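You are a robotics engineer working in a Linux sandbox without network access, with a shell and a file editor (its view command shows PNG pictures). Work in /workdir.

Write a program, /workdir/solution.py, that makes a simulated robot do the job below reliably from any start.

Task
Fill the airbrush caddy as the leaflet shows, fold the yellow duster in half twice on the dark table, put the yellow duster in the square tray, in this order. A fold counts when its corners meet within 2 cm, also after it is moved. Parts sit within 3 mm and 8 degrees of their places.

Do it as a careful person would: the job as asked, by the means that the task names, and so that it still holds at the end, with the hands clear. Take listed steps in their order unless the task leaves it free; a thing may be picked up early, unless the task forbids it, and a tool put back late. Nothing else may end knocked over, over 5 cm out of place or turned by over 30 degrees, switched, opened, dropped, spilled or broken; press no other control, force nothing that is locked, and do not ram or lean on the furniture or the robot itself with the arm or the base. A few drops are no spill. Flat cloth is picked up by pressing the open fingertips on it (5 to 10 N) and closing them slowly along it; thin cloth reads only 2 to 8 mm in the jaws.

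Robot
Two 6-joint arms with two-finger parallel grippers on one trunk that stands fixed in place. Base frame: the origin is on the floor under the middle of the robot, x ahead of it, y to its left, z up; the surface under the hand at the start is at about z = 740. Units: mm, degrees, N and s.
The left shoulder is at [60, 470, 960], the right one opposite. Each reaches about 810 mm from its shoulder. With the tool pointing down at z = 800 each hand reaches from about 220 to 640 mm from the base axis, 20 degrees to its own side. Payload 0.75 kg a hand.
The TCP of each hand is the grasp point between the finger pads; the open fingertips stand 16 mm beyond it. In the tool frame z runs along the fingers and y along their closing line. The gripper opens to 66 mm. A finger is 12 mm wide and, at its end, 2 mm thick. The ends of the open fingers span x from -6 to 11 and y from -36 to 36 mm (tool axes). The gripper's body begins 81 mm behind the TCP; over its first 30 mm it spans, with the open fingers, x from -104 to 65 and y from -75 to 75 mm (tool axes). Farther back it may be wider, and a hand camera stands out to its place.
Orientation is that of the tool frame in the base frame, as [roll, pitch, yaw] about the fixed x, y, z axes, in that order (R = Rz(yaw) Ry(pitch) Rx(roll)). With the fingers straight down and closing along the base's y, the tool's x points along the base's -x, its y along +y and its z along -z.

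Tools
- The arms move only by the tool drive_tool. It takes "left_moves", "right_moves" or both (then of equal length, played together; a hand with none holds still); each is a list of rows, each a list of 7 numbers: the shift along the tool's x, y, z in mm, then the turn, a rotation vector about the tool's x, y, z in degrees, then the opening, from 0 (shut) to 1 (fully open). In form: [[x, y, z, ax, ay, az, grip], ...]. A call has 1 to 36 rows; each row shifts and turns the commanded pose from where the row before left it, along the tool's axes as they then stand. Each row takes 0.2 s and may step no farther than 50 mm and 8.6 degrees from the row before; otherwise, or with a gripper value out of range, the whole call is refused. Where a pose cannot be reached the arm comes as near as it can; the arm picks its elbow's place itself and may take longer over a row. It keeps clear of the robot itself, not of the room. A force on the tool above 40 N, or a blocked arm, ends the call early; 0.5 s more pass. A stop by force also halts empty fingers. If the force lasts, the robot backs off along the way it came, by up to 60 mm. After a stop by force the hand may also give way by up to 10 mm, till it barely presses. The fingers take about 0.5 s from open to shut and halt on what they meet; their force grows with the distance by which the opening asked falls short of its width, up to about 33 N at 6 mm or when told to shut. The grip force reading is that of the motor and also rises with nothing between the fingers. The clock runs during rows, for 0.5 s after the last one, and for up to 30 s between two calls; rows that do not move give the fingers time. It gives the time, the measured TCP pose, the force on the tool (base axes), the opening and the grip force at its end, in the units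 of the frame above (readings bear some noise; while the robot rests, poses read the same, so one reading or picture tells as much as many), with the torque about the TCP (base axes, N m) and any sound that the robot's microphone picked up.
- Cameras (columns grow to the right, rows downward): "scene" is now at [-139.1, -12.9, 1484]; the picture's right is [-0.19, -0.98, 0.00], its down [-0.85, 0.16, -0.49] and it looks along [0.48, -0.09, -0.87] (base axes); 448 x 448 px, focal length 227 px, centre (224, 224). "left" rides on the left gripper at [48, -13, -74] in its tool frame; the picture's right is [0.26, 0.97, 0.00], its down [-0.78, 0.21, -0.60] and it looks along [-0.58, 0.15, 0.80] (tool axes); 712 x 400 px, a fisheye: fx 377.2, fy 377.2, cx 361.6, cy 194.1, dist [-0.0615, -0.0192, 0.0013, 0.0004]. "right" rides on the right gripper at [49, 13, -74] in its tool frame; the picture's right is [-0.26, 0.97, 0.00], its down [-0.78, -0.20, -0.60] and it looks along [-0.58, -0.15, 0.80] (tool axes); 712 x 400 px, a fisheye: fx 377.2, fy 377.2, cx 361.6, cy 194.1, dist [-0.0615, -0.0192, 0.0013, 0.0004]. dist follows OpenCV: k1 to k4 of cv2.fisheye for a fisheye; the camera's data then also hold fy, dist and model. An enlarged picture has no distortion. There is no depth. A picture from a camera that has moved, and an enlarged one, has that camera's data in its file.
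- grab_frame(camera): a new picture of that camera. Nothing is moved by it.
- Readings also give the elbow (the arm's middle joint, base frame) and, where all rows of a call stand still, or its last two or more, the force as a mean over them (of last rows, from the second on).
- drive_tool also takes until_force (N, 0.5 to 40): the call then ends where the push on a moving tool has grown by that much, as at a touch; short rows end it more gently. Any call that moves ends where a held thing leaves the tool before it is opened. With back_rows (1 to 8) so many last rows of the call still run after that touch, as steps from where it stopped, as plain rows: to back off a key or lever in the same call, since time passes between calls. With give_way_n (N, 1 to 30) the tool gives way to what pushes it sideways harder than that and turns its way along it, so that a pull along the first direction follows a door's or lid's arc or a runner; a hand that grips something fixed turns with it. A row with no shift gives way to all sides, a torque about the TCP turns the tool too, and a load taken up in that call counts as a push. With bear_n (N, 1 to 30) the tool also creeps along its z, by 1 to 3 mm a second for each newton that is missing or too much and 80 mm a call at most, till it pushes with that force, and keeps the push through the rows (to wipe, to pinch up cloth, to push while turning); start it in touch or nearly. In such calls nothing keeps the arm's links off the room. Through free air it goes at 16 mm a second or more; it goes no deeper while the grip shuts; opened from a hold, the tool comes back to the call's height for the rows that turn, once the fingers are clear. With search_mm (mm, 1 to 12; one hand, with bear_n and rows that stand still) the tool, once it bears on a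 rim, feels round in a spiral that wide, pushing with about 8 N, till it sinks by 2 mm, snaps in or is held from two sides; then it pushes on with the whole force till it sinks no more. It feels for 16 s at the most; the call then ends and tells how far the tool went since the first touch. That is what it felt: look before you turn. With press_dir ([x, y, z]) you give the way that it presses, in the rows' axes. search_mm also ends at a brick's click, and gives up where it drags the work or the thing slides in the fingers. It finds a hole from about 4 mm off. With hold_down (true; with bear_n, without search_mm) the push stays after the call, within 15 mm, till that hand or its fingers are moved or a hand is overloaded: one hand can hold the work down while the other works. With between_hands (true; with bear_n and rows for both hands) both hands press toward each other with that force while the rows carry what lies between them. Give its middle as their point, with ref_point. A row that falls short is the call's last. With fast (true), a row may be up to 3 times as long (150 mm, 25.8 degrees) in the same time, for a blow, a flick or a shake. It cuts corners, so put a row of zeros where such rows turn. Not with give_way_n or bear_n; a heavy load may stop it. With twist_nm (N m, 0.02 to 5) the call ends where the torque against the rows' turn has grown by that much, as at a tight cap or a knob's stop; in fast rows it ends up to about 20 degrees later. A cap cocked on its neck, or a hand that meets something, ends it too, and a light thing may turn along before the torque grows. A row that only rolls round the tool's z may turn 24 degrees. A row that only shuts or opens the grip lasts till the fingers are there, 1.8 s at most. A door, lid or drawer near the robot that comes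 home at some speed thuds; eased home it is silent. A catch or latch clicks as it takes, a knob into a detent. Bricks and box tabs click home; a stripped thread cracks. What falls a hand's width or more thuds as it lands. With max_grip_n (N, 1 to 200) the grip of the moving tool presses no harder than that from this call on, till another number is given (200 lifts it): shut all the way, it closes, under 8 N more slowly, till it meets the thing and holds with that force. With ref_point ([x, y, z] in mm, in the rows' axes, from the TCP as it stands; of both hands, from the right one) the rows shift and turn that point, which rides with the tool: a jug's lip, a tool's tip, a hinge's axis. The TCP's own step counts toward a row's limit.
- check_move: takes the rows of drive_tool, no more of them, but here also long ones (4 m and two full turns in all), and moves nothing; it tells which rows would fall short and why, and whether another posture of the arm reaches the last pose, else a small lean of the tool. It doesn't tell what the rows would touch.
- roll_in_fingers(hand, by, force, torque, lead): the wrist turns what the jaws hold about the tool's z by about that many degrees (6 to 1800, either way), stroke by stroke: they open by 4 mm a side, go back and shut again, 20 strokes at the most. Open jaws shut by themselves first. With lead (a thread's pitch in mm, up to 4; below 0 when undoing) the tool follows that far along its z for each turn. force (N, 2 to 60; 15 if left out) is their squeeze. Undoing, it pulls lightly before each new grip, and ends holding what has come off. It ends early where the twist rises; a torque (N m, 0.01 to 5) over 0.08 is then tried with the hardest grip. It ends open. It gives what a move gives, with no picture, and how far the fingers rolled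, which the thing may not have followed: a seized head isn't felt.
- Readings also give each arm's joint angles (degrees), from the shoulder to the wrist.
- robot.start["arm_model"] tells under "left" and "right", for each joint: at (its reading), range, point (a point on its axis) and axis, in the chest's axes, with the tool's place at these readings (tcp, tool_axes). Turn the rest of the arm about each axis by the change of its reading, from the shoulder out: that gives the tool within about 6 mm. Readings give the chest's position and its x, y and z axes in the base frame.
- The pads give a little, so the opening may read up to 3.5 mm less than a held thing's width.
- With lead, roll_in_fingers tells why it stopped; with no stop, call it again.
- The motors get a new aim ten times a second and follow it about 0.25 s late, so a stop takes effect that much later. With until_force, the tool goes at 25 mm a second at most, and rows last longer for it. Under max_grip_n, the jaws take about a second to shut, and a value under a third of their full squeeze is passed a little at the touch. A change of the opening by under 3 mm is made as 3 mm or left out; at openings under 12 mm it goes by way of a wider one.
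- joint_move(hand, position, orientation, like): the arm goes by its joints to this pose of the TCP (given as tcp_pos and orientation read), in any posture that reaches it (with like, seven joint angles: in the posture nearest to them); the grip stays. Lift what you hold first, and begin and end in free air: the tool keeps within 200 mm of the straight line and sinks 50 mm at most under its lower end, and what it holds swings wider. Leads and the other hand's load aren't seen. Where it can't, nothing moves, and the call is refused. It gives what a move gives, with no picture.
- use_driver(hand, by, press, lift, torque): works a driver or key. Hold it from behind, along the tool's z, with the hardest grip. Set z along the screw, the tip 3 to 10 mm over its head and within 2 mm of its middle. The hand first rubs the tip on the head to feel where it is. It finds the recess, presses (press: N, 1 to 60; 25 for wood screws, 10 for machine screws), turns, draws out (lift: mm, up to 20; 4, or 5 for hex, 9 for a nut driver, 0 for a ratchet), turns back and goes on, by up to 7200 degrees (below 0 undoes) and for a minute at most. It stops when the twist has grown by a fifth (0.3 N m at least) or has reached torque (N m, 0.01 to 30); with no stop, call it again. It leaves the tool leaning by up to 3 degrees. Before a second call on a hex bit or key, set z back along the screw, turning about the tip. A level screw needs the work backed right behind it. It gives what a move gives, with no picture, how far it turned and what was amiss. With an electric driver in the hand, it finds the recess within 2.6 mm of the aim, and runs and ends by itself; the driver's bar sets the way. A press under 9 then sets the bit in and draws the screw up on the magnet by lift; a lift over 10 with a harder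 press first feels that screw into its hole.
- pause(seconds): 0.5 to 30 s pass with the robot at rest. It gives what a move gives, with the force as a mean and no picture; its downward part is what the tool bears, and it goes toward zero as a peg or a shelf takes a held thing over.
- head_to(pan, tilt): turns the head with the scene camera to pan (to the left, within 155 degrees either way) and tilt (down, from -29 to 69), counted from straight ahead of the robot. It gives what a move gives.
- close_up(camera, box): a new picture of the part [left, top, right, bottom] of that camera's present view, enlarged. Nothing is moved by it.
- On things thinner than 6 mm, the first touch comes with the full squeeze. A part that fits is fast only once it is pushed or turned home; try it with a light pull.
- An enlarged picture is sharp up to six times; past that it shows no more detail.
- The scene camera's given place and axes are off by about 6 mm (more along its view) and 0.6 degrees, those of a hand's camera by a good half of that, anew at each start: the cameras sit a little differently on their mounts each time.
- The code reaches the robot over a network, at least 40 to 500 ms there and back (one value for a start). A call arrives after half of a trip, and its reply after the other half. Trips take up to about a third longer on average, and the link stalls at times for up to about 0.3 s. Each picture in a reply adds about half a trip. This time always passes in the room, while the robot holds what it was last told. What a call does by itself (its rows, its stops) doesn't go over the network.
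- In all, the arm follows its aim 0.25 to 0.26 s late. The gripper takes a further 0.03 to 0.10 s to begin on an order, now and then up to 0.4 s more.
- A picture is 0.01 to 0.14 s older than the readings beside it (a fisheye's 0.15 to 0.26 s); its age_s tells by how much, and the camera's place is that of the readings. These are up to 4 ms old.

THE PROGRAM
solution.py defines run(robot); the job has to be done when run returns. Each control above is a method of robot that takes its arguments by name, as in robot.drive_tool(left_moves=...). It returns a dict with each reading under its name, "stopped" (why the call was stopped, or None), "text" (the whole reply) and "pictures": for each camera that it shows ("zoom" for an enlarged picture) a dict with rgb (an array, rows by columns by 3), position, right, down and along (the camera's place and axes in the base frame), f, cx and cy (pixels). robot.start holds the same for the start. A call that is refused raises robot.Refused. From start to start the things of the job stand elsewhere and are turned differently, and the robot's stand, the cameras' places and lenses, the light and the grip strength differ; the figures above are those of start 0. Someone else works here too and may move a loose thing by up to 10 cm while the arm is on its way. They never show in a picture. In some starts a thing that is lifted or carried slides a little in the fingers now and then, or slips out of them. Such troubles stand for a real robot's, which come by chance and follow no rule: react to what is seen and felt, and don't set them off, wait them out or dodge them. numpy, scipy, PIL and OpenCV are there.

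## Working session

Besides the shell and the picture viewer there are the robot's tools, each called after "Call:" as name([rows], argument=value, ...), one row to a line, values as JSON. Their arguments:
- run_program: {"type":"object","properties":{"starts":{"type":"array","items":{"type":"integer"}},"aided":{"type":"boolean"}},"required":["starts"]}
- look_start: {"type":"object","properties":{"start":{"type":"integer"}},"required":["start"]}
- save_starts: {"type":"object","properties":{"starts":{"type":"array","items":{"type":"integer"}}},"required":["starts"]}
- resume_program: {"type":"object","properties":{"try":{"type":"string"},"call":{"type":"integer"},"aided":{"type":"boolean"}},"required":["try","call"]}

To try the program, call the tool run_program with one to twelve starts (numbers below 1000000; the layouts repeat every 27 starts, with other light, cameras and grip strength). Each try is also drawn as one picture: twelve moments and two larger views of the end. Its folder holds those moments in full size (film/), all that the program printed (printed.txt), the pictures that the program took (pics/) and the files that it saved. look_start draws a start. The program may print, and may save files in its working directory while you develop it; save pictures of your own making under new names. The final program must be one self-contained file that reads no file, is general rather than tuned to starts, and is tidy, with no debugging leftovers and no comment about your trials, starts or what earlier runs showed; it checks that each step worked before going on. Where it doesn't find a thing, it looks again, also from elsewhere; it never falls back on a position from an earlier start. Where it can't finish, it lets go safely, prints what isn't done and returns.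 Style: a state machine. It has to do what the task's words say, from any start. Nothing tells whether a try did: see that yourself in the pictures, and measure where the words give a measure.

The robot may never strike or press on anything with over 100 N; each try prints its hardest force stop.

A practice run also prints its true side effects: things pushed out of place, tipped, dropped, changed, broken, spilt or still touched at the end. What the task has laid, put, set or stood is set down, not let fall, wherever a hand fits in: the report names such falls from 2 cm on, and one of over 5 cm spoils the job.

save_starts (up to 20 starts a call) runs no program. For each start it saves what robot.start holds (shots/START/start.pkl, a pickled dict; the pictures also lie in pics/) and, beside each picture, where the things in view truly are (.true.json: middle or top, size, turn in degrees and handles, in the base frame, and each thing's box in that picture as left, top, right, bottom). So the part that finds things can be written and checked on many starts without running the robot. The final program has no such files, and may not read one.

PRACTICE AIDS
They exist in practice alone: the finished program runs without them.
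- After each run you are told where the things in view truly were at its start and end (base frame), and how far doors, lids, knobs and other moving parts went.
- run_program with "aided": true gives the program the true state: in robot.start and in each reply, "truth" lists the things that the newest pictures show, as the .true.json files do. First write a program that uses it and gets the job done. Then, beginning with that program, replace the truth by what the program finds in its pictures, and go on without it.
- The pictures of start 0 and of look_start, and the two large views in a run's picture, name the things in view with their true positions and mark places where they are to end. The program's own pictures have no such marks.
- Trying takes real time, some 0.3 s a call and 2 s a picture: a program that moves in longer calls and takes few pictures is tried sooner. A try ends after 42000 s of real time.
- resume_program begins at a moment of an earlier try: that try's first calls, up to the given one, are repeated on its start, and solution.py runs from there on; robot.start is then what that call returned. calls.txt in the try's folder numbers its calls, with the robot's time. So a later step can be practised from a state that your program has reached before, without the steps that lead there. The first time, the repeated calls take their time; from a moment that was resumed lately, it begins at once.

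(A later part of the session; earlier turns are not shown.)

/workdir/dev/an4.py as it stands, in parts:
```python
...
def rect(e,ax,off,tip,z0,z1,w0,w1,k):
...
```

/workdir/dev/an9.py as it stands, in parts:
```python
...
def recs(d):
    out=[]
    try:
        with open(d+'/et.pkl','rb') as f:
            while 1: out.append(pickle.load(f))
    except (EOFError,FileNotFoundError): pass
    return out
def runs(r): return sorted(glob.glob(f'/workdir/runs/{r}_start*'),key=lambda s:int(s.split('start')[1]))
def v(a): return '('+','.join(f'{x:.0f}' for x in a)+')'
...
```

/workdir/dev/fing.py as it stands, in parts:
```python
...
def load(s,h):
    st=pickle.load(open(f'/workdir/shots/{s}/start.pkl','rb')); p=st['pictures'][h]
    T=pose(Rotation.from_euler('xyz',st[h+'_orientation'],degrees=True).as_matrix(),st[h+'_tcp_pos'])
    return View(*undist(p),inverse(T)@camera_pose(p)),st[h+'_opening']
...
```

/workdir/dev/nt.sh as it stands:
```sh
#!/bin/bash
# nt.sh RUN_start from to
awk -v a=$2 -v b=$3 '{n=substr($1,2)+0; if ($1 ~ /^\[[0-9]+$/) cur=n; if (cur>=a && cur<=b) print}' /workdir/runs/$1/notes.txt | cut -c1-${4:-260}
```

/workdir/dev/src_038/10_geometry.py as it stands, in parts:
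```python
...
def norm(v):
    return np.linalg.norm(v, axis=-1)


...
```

View /workdir/dev/a.png

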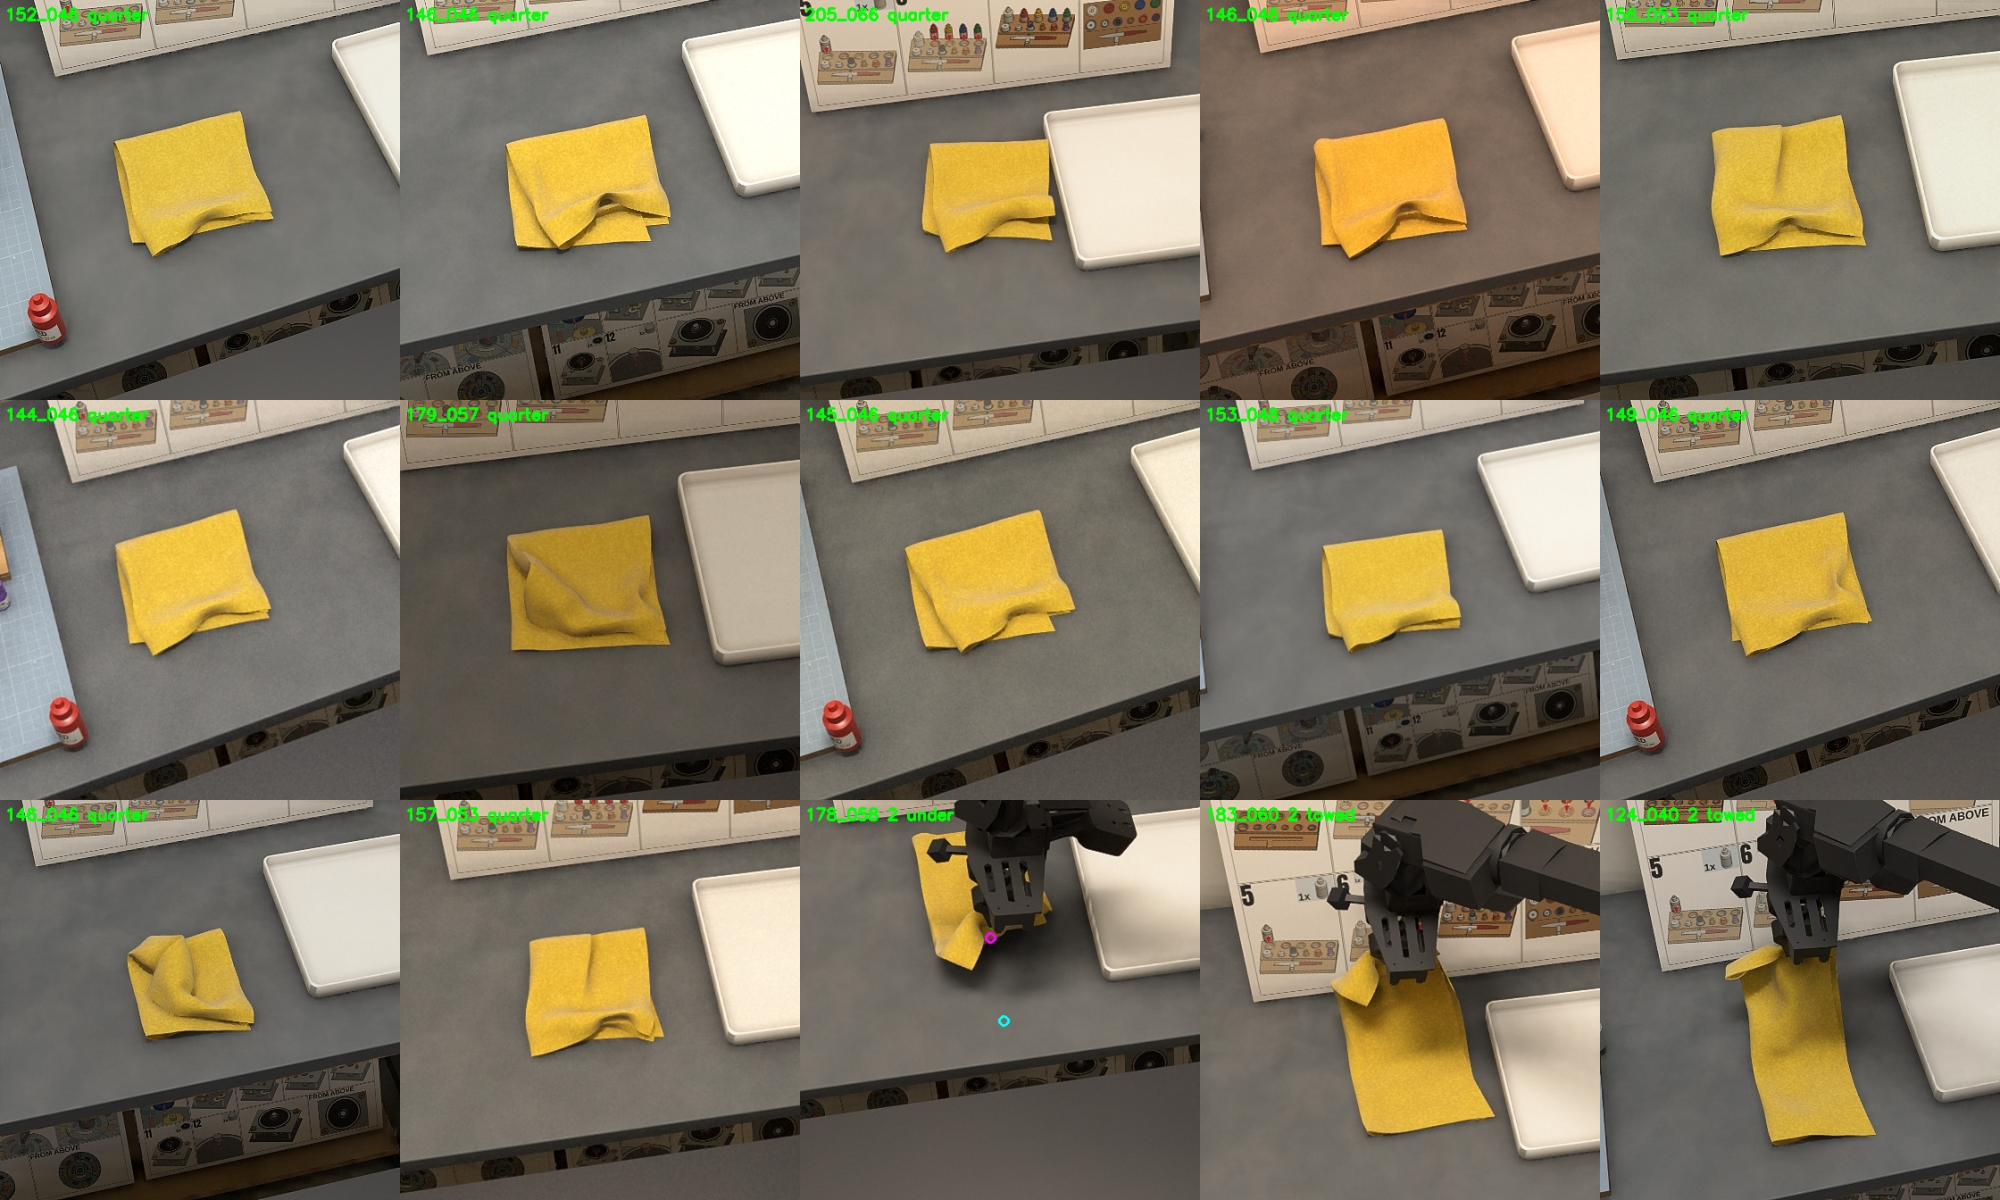

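```bash
cd /workdir/dev; ls ../runs/038_start5205/pics | tail -4; cat ../runs/038_start5205/pics/$(ls ../runs/038_start5205/pics | grep json | tail -1) | head -c 600; echo; cat an9.py; ./nt.sh 038_start5256 0 400 140 | grep -E 'STATE|TROUBLE|cloth' | tail -22
```

```text
181_zoom.json
181_zoom.png
182_zoom.json
182_zoom.png
{"position": [-131.6, -28.5, 1493.5], "right": [-0.3537, -0.9354, 0.0], "down": [-0.7333, 0.2773, -0.6207], "along": [0.5806, -0.2195, -0.784], "f": 1079.0, "cx": 352.7, "cy": 138.2, "age_s": 0.05}
import pickle,glob,sys,re,numpy as np
np.set_printoptions(linewidth=200,suppress=True,precision=0)
def recs(d):
    out=[]
    try:
        with open(d+'/et.pkl','rb') as f:
            while 1: out.append(pickle.load(f))
    except (EOFError,FileNotFoundError): pass
    return out
def runs(r): return sorted(glob.glob(f'/workdir/runs/{r}_start*'),key=lambda s:int(s.split('start')[1]))
def v(a): return '('+','.join(f'{x:.0f}' for x in a)+')'
if __name__=='__main__':
  for d in runs(sys.argv[1]):
    R=recs(d); P=R[0]['P']; print('==',d.split('start')[1],*[f'{k}={P[k]}' for k in sys.argv[3].split(',')]); L=open(d+'/notes.txt').read().split('\n')
    print('   ',[l.split('] ',1)[1][:70] for l in L if 'TROUBLE' in l or 'STOPPED' in l and 'held' not in l or 'not seen' in l or 'CRASH' in l])
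    for r in R:
        c=r['c']
        if c is None or not re.match(sys.argv[2],r['tag']): continue
        if r['tag'][0] in '1h': print('  ',r['tag'].ljust(9),'near',v(c[2]-c[1]),'far',v(c[3]-c[0]),' c2-tip',v(c[2]-r['tips'][0]),v(c[3]-r['tips'][1]),np.round(r['jaws'],1).tolist())
        else: print('  ',r['tag'].ljust(9),v(c[0]),*[v(c[k]-c[0]) for k in(3,2,1)],'ALL',round(np.linalg.norm(c[:,None]-c,axis=-1).max()),np.round(r['jaws'],1).tolist())
[9 6s] STATE fill
[38 105s] STATE recheck
[38 105s] STATE fill
[46 121s] TROUBLE fill the fingers do not get round the red paint bottle
[46 121s] STATE free_hands
[47 124s] STATE survey
[55 130s] STATE fill
[71 192s] STATE recheck
[71 192s] STATE fill
[99 246s] STATE recheck
[99 246s] STATE fill
[99 246s] STATE <lambda>
[99 246s] STATE see_duster
[107 252s] cloth flat [ 294.64 -105.35  556.35 -111.36  558.37  146.34  297.65  152.36] [268.14 267.  ] 66427.5 True tray [ 423.45 -248.02  
[108 252s] STATE fold_once
[158 392s] STATE see_duster
[167 404s] cloth half [ 297.56 -103.23  555.45 -102.22  554.45   25.22  292.54   22.21] [268.71 127.08] 31171.0 True tray [ 423.44 -248.01  
[168 404s] STATE fold_again
[196 481s] STATE see_duster
[204 489s] cloth quarter [ 366.6  -130.3   499.32 -149.38  510.39  -19.69  367.6   -22.7 ] [143.01 138.82] 17058.0 True tray [ 423.43 -247.9
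[205 489s] STATE <lambda>
[205 489s] STATE finish
```

```bash
cd /workdir; grep -n "^def \|^class \|    def " src/35_scene.py; sed -n '/^def cloth_mask\|^def yellow\|^def cloth_rim/,$p' src/35_scene.py | head -150
```

```text
5:class Head:
9:    def __init__(self, link):
14:    def survey(self, target, columns=3, rows=2, f=1200):
26:    def glance(self, points):
36:    def stitch(self, tiles, columns):
38:        def gain(a, b):
51:    def confirms(self, view, world):
57:    def level(self, view, caddy):
74:def find_caddy(view):
102:def board_tones(view, world):
112:def balance(view, reference):
120:def attitudes(shape):
128:def lowered(world, thing, eye):
138:def wobble(world, thing):
150:def merit_of(view, thing, others=()):
157:def oddness(world, thing):
163:def end_for_end(thing):
169:def apart(a, b):
174:def right_way_up(view, thing, others=()):
195:class Finder:
198:    def __init__(self, view, world):
209:    def spots(self, material, count):
216:    def matches(self, name, uv, key):
244:    def refined(self, thing, cost):
255:    def find(self, names):
275:class Flat:
278:    def __init__(self, outline):
281:    def edges(self, eye, step):
285:def yellow_outline(view, low, high, height):
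299:def cloth_rim(view, near, reach=50):
304:def cloth_corner(view, near, outward, reach=50):
314:class Cloth:
317:    def __init__(self, view, height=TABLE_Z + 1):
331:    def folds(self):
338:    def edge_near(self, point, outward):
344:    def landmark(self):
349:def find_tray(view):
def yellow_outline(view, low, high, height):
    """The outline of the largest yellow patch in a rectangle at one height, and its area."""
    flat, covered = view.from_above(low, high, height, 1)
    image = tones(cv2.GaussianBlur(flat, (0, 0), 0.8)) - view.balance
    mask = cv2.morphologyEx(np.uint8(Colours(image).yellowness * covered > 0.5), cv2.MORPH_OPEN, np.ones((3, 3), np.uint8))
    # The sheen on a fold is paler than the rest.
    mask |= cv2.morphologyEx(mask, cv2.MORPH_CLOSE, np.ones((15, 15), np.uint8)) & (image[..., 2] > 0.22) & (image[..., 0] > -0.1)
    contours = cv2.findContours(mask, cv2.RETR_EXTERNAL, cv2.CHAIN_APPROX_NONE)[0]
    if not contours or max(map(cv2.contourArea, contours)) < 150:
        raise Trouble('the duster is not seen')
    contour = max(contours, key=cv2.contourArea)
    return np.c_[contour[:, 0, ::-1] + low, np.full(len(contour), height)], cv2.contourArea(contour)


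def cloth_rim(view, near, reach=50):
    """The duster's outline round a place."""
    return yellow_outline(view, near[:2] - reach, near[:2] + reach, near[2])[0]


def cloth_corner(view, near, outward, reach=50):
    """The duster's corner that points outward, sought round a place."""
    rim, outward = cloth_rim(view, near, reach), unit(outward)
    along = rim @ outward
    corner = rim[along > along.max() - 1].mean(0) + outward
    if abs(corner - near).max() > reach - 3 or not view.visible(corner + np.outer((2, 4), outward), []).all():
        raise Trouble("the duster's corner is not seen")
    return corner


class Cloth:
    """The duster's outline and corners as a view shows them, taken to lie at one height."""

    def __init__(self, view, height=TABLE_Z + 1):
        rim, self.area = yellow_outline(view, (150, -800), (850, 700), height)
        if self.area < 6000:
            raise Trouble('the duster is not seen')
        self.whole = view.covers(view.project(rim), 6).all()
        self.middle = rim.mean(0)
        self.outline = rim + unit(rim - self.middle) * 0.5
        self.heading = (cv2.minAreaRect(np.float32(rim[:, :2]))[2] + 45) % 90 - 45
        self.size = np.ptp(rim @ turn(Z * self.heading), axis=0)[:2]
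        # Near right, far right, far left, near left.
        self.corners = np.array([self.outline[np.argmax(self.outline @ towards(self.heading + diagonal))]
                                 for diagonal in (-135, -45, 45, 135)])

    @property
    def folds(self):
        """How many folds the outline's size tells of; None where it fits no number."""
        for folds, size in enumerate(((262, 262), (262, 132), (135, 135))):
            if abs(self.size - size).max() < 30 and self.area > 0.8 * self.size.prod():
                return folds
        return None

    def edge_near(self, point, outward):
        """Where a line through a point leaves the duster."""
        offsets = self.outline - point
        along = offsets @ outward
        return point + outward * along[norm(offsets - np.outer(along, outward)) < 5].max(initial=-99)

    def landmark(self):
        smooth = sum(np.roll(self.outline, k, 0) for k in range(-2, 3))[::4] / 5
        return Thing('duster', Flat(smooth - self.middle), pose(position=self.middle), spread([1.5, 1.5, 1], 0.3))


def find_tray(view):
    """The tray, as a light square on dark ground."""
    low, step, half = np.array([150, -800]), 4.0, 42
    flat, covered = view.from_above(low, (850, 700), TABLE_Z + 12, step)
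    image = tones(flat) - view.balance
    light = np.clip(image[..., 0] - 2 * abs(image[..., 2] - 0.12) + 0.25, 0, 0.4) / 0.4
    cells = np.dstack(np.meshgrid(*[np.arange(-half, half + 1) * step] * 2, [0], indexing='ij'))
    best = (-1, None)
    for heading in range(-45, 45, 5):
        out = abs(cells @ turn(Z * heading)).max(-1)
        inside, border = np.float32(out < 92), np.float32((out > 108) & (out < 120))
        score = (cv2.filter2D(np.float32(light * covered), -1, inside / inside.sum())
                 - cv2.filter2D(np.float32(np.where(covered, light, 0.7)), -1, border / border.sum()))
        cell = np.unravel_index(score.argmax(), score.shape)
        if score[cell] > best[0]:
            best = (score[cell], pose(turn(Z * heading), (*(low + np.array(cell) * step), TABLE_Z)))
    note('tray match', best[0], best[1][:3, 3])  # dev
    if best[0] < 0.5:
        raise Trouble('the tray is not seen')
    tray = Thing('tray', TRAY, best[1])
    found = search(tray, view, spread([4, 4, 0.3], [0.1, 0.1, 2]))
    return tray.at(found.T) if found.found > 0.5 else tray
```

```bash
cd /workdir/dev; grep -n "def dump" -A12 hooks.py drv/util.py | head -40; cat > rect.py <<'EOF'
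# usage: rect.py tag RUN[,RUN] : the head's glance that was dumped under a tag, seen from above, with a 20 mm grid and the true corners
from an9 import *
import cv2,json,os
tag=sys.argv[1]; ims=[]; S=float(sys.argv[3]) if len(sys.argv)>3 else 2.0; H=100
for pat in sys.argv[2].split(','):
  for d in (runs(pat) if '_' not in pat else ['/workdir/runs/'+pat]):
    fs=sorted(glob.glob(d+f'/ov/*c_{tag}.jpg')); R=[r for r in recs(d) if r['tag']==tag and r['c'] is not None]
    if not fs or not R: continue
    ref=cv2.resize(cv2.imread(fs[-1]),(48,48),interpolation=cv2.INTER_AREA).astype(float); best=None
    for p in sorted(glob.glob(d+'/pics/*_zoom.png'))[-130:]:
        im=cv2.imread(p,cv2.IMREAD_REDUCED_COLOR_8); e=np.abs(cv2.resize(im,(48,48),interpolation=cv2.INTER_AREA)-ref)[6:].mean()
        if best is None or e<best[0]: best=(e,p)
    im=cv2.imread(best[1]); J=json.load(open(best[1][:-3]+'json')); c=R[-1]['c']
    Rm=np.array([J['right'],J['down'],J['along']]); g=np.arange(-H*S,H*S)/S
    def warp(m):
        W=np.dstack([m[0]-g[:,None]+0*g,m[1]-g[None]+0*g[:,None],np.full((len(g),)*2,744.)]); L=(W-J['position'])@Rm.T
        return cv2.remap(im,np.float32(L[...,0]/L[...,2]*J['f']+J['cx']),np.float32(L[...,1]/L[...,2]*J['f']+J['cy']),cv2.INTER_CUBIC)
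    m=c.mean(0)[:2]+((62,60) if tag=='quarter' else (0,0))
    for _ in range(3):
        o=warp(m).astype(float); k=np.argwhere((o[...,2]-o[...,0]>70)&(o[...,1]-o[...,0]>50)); m=m-(k.mean(0)/S-H)
    o=warp(m)
    for t in range(0,int(2*H*S),int(20*S)): o[t]=o[t]*0.75; o[:,t]=o[:,t]*0.75
    cv2.putText(o,f"{d[-4:]} {np.linalg.norm(c[:,None]-c,axis=-1).max():.0f}",(4,18),0,0.6,(0,255,0),2); ims.append(o)
cols=min(len(ims),int(2000//(2*H*S))); ims+=[ims[0]*0]*(-len(ims)%cols)
cv2.imwrite('/workdir/dev/a.png',np.vstack([np.hstack(ims[i:i+cols]) for i in range(0,len(ims),cols)]))
EOF
python rect.py quarter 038 2.5
```

```text
drv/util.py:2:def dump(rgb, tag):
drv/util.py-3-    _state['n'] += 1; os.makedirs('ov', exist_ok=True); name = f"{_state['calls']:03d}_{_state['n']:03d}"
drv/util.py-4-    im = rgb[:, :, ::-1].copy(); cv2.putText(im, name + ' ' + tag, (5, 22), 0, .6, (0, 255, 0), 2); cv2.imwrite(f'ov/{name}_c_{tag.replace(" ", "_")}.jpg', im)
drv/util.py-5-def tell(r, tag):
drv/util.py-6-    d = truth_things(r).get('yellow duster')
drv/util.py-7-    if d:
drv/util.py-8-        c = np.array(d['own_corners'])
drv/util.py-9-        note('TRUTH', tag, str(c.astype(int).tolist()), d.get('lies_open'), d.get('top_z'), 'pairs', norm(c[0] - c[3]), norm(c[1] - c[2]), 'all', norm(c[:, None] - c).max())
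drv/util.py-10-def handsnap(arm, tag, points=None):
drv/util.py-11-    v = arm.look(frame_at(carry(arm.T, (0, 0, 16)), 55) if points is None else points); dump(v.rgb, tag); return v
drv/util.py-12-def cloth_look(job, tag):
drv/util.py-13-    view = job.look_over(job.world.duster.middle - 100 * Y); tell(_last[0], tag)
drv/util.py-14-    pickle.dump(dict(rgb=view.rgb, f=view.f, centre=view.centre, T=view.T, balance=view.balance), open(f'{tag}.pkl', 'wb'))
```

View /workdir/dev/a.png

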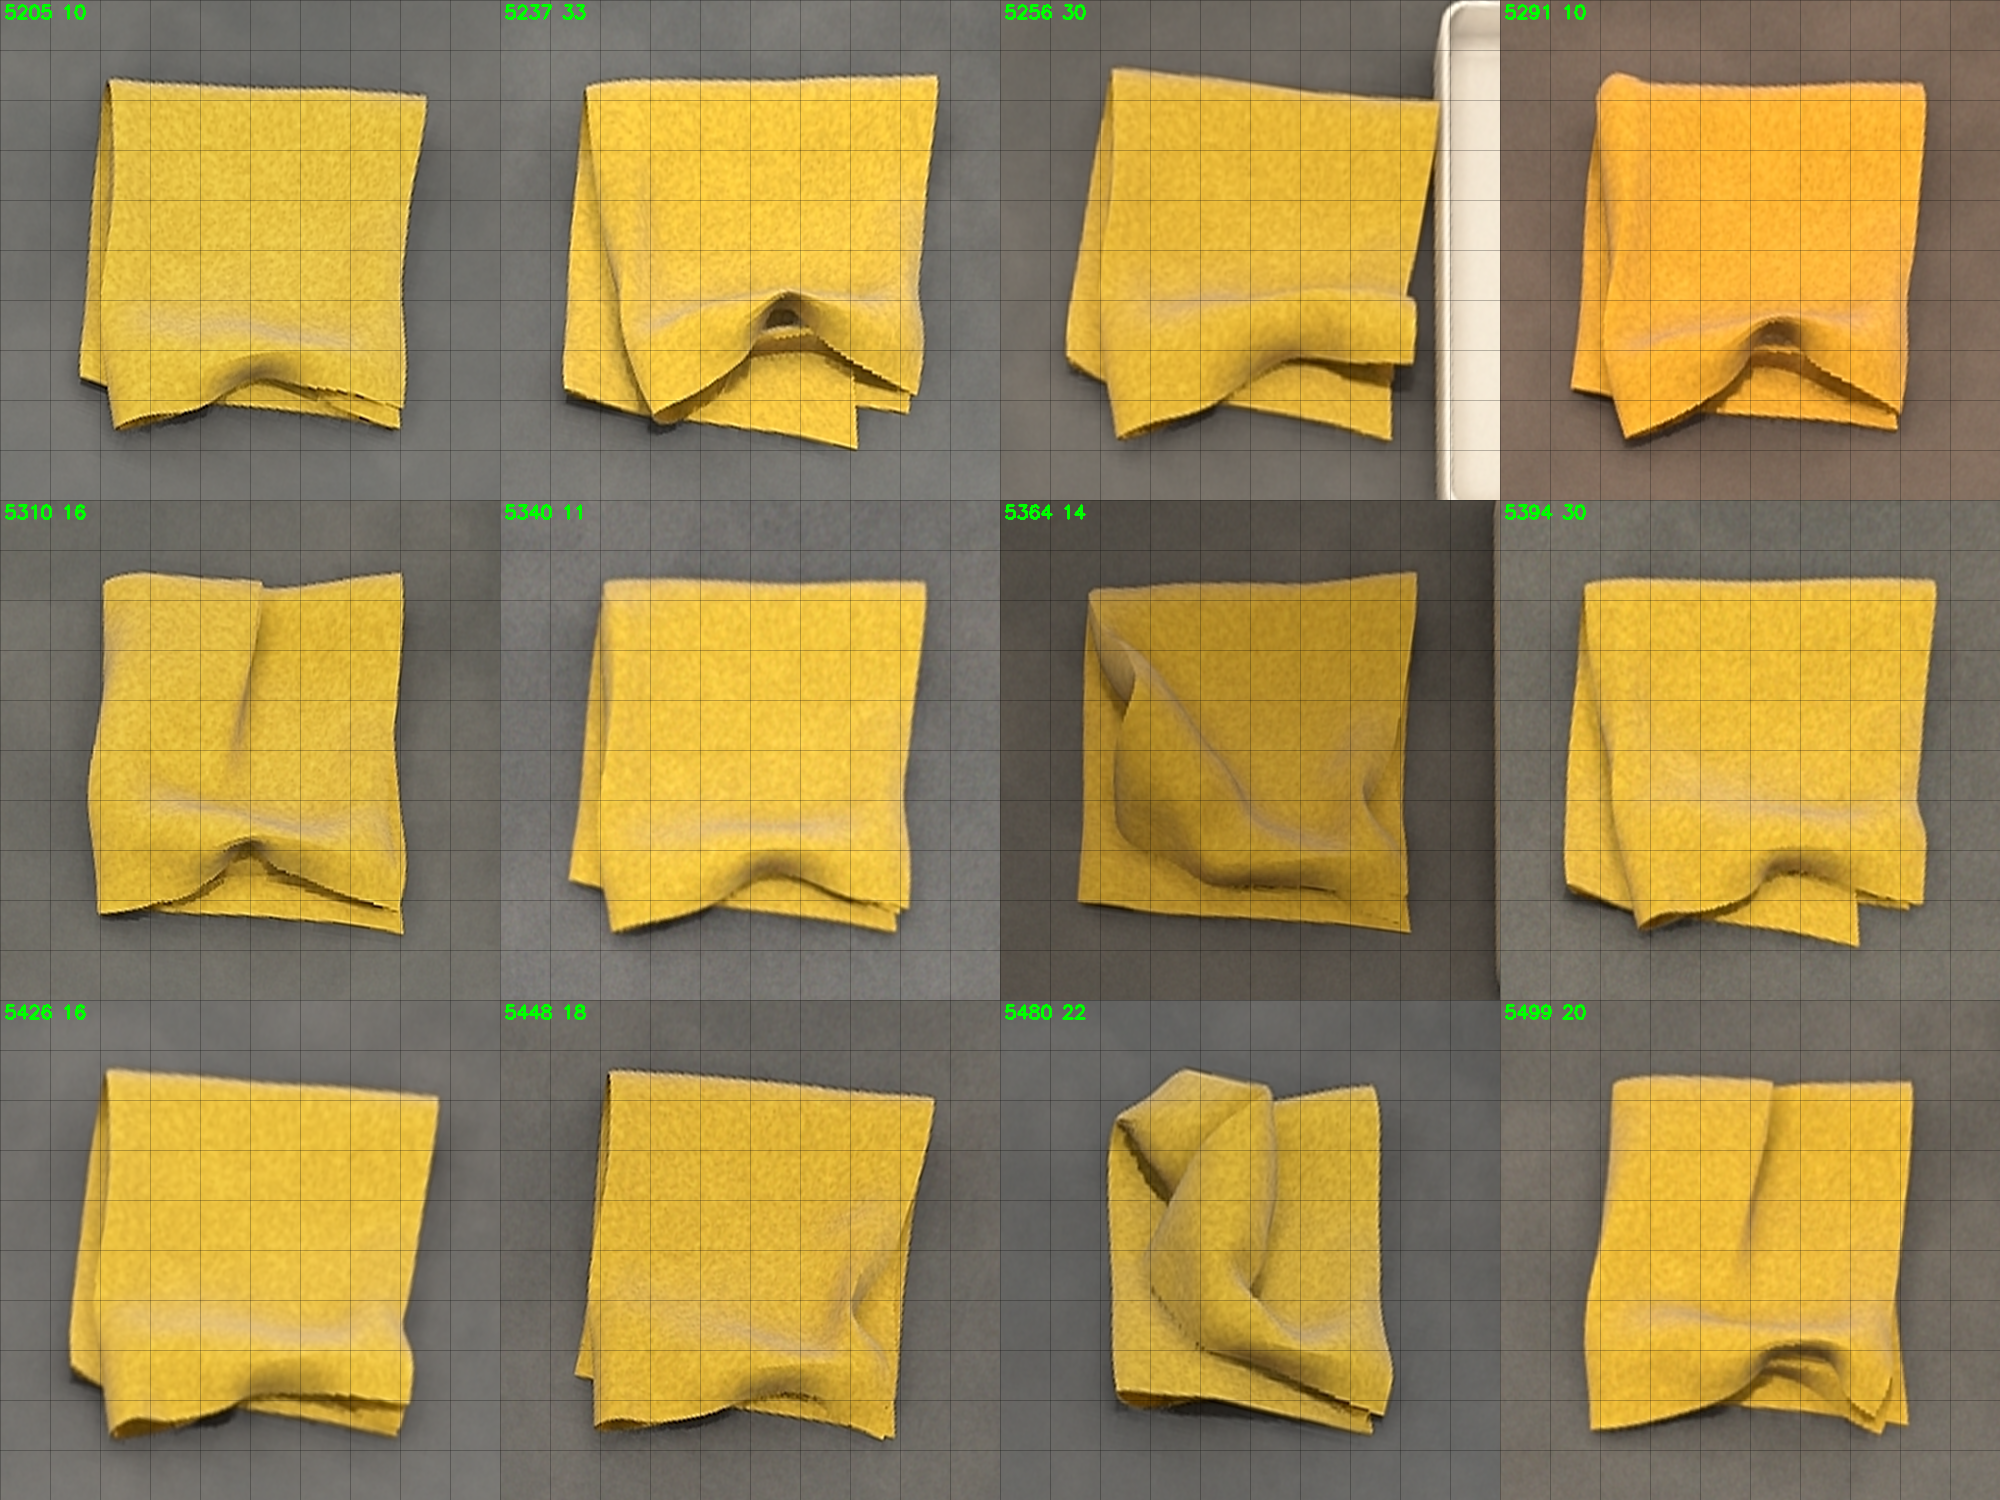

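```bash
cd /workdir/dev; python - <<'EOF'
from an9 import *
for d in runs('038')+runs('037'):
    R=recs(d); g=lambda t:next((r for r in R if r['tag']==t),None)
    h,r,t,q=g('half'),g('2 risen'),g('2 towed'),g('2 laid')
    print(d[-4:],int(d[-4:])%27,'half c1',v(h['c'][1][:2]),'c0-c1',v((h['c'][0]-h['c'][1])[:2]),'risen tip',v(r['tips'][1]),'c0',v(r['c'][0]-r['tips'][1]),'c3',v(r['c'][3]-r['tips'][1]),'towed tip',v(t['tips'][1]),'c0',v(t['c'][0]-t['tips'][1]))
EOF
./nt.sh 038_start5256 176 186 170
```

```text
5205 21 half c1 (292,-160) c0-c1 (260,0) risen tip (222,-103,1015) c0 (19,-68,-224) c3 (19,-48,-220) towed tip (528,-100,839) c0 (-173,-75,-96)
5237 26 half c1 (361,-152) c0-c1 (260,-8) risen tip (302,-95,1012) c0 (0,-56,-233) c3 (4,-50,-224) towed tip (569,-98,837) c0 (-177,-52,-96)
5256 18 half c1 (295,-103) c0-c1 (260,-2) risen tip (212,-46,1016) c0 (36,-86,-197) c3 (38,-75,-199) towed tip (526,-43,837) c0 (-147,-91,-95)
5291 26 half c1 (385,-143) c0-c1 (260,-4) risen tip (314,-80,1015) c0 (1,-62,-232) c3 (10,-54,-222) towed tip (582,-84,838) c0 (-174,-61,-94)
5310 18 half c1 (294,-97) c0-c1 (260,-7) risen tip (214,-40,1016) c0 (-6,-51,-237) c3 (6,-37,-224) towed tip (522,-51,836) c0 (-183,-45,-94)
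5340 21 half c1 (295,-140) c0-c1 (260,-16) risen tip (210,-83,1017) c0 (-5,-63,-232) c3 (-2,-48,-223) towed tip (525,-99,840) c0 (-179,-52,-97)
5364 18 half c1 (294,-85) c0-c1 (260,-11) risen tip (206,-37,1016) c0 (-6,-56,-231) c3 (8,-39,-221) towed tip (526,-49,835) c0 (-178,-53,-94)
5394 21 half c1 (299,-150) c0-c1 (260,-4) risen tip (215,-103,1014) c0 (-12,-53,-231) c3 (7,-49,-220) towed tip (526,-102,840) c0 (-180,-48,-99)
5426 26 half c1 (365,-139) c0-c1 (260,-21) risen tip (305,-90,1016) c0 (-2,-68,-220) c3 (6,-53,-220) towed tip (570,-111,837) c0 (-170,-57,-95)
5448 21 half c1 (288,-144) c0-c1 (260,-15) risen tip (209,-91,1016) c0 (2,-64,-228) c3 (19,-52,-217) towed tip (526,-111,839) c0 (-175,-60,-98)
5480 26 half c1 (374,-152) c0-c1 (260,-15) risen tip (317,-99,1015) c0 (3,-65,-226) c3 (14,-35,-217) towed tip (584,-113,839) c0 (-177,-52,-98)
5499 18 half c1 (295,-105) c0-c1 (260,0) risen tip (217,-53,1015) c0 (-9,-43,-233) c3 (-8,-29,-216) towed tip (527,-53,838) c0 (-182,-41,-97)
4881 21 half c1 (295,-150) c0-c1 (260,-9) risen tip (205,-90,1017) c0 (13,-48,-234) c3 (14,-25,-233) towed tip (553,-89,803) c0 (-204,-56,-61)
4913 26 half c1 (379,-142) c0-c1 (261,-4) risen tip (304,-86,1012) c0 (-22,-15,-242) c3 (-2,-28,-232) towed tip (602,-86,809) c0 (-194,-43,-68)
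4932 18 half c1 (295,-99) c0-c1 (260,-3) risen tip (208,-37,1014) c0 (-2,-52,-238) c3 (4,-39,-234) towed tip (555,-40,808) c0 (-204,-58,-65)
4967 26 half c1 (375,-150) c0-c1 (261,-5) risen tip (313,-91,1012) c0 (-0,-65,-232) c3 (21,-51,-224) towed tip (611,-84,811) c0 (-194,-52,-70)
4986 18 half c1 (293,-94) c0-c1 (260,-5) risen tip (214,-31,1015) c0 (-0,-66,-233) c3 (21,-53,-224) towed tip (554,-34,805) c0 (-201,-51,-64)
5016 21 half c1 (293,-148) c0-c1 (260,-9) risen tip (208,-88,1016) c0 (12,-69,-225) c3 (20,-54,-223) towed tip (556,-92,807) c0 (-195,-59,-65)
5040 18 half c1 (296,-89) c0-c1 (260,-8) risen tip (210,-21,1017) c0 (-5,-56,-236) c3 (7,-40,-229) towed tip (525,-33,835) c0 (-187,-53,-94)
5070 21 half c1 (300,-141) c0-c1 (259,-16) risen tip (204,-75,1017) c0 (5,-59,-244) c3 (5,-33,-233) towed tip (525,-92,838) c0 (-188,-38,-96)
5102 26 half c1 (365,-154) c0-c1 (260,-5) risen tip (301,-93,1014) c0 (5,-57,-232) c3 (16,-41,-228) towed tip (569,-94,837) c0 (-178,-46,-95)
5124 21 half c1 (299,-153) c0-c1 (260,-7) risen tip (203,-89,1014) c0 (7,-62,-233) c3 (15,-50,-224) towed tip (527,-98,838) c0 (-175,-59,-95)
5156 26 half c1 (379,-147) c0-c1 (260,-1) risen tip (312,-86,1016) c0 (-1,-58,-235) c3 (21,-52,-224) towed tip (577,-83,838) c0 (-174,-54,-97)
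5175 18 half c1 (298,-105) c0-c1 (260,1) risen tip (224,-38,1011) c0 (-2,-67,-234) c3 (14,-52,-225) towed tip (525,-33,839) c0 (-174,-69,-96)
[176 429s] through [-4.    1.64] [-1.17 -0.8  -2.46  3.4 ]
[177 433s] through [-4.  0.] [ 0.44 -1.09 -3.41  3.4 ]
[178 433s] under 99.95
[178 433s] TRUTH 2 taken [[550, -103, 741], [356, -92, 808], [362, -96, 820], [546, -94, 744]] 0.38 830.0 pairs 10.3 14.0 all 205.54
[178 433s] JUDGED False [808. 820.]
[179 441s] through [-4.  0.] [-0.62 -0.92  1.38  3.4 ]
[180 441s] TRUTH 2 risen [[248, -128, 819], [201, -93, 1027], [208, -97, 1039], [250, -117, 817]] 0.09 1049.0 pairs 11.36 14.46 all 226.82
[182 455s] through [-4. 16.] [ 0.07 -1.17 -3.44  3.4 ]
[183 455s] TRUTH 2 towed [[379, -131, 742], [505, -91, 843], [506, -94, 857], [379, -120, 741]] 0.31 867.0 pairs 11.05 14.35 all 175.28
[184 458s] through [-4.  8.] [-1.86  1.01 -4.58  3.4 ]
[185 458s] TRUTH 2 half down [[379, -131, 742], [452, -88, 864], [454, -92, 877], [379, -120, 741]] 0.23 887.0 pairs 11.05 13.75 all 159.28
[186 458s] corner right [ 381.11 -132.83  743.  ] [ 45.63 -26.38   0.  ]
```

```bash
cd /workdir/dev; python rect.py stowed 036_start4557,036_start4616,036_start4622,036_start4651,036_start4679,036_start4710,036_start4741,036_start4762 2.0 2>&1 | tail -3; cp a.png b.png; python rect.py quarter 036_start4557,036_start4616,036_start4622,036_start4651,036_start4679 2.0; python -c "
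import cv2,numpy as np
a=cv2.imread('a.png');b=cv2.imread('b.png');cv2.imwrite('a.png',np.vstack([a,b[:400]]))"
```

```text
(no output)
```

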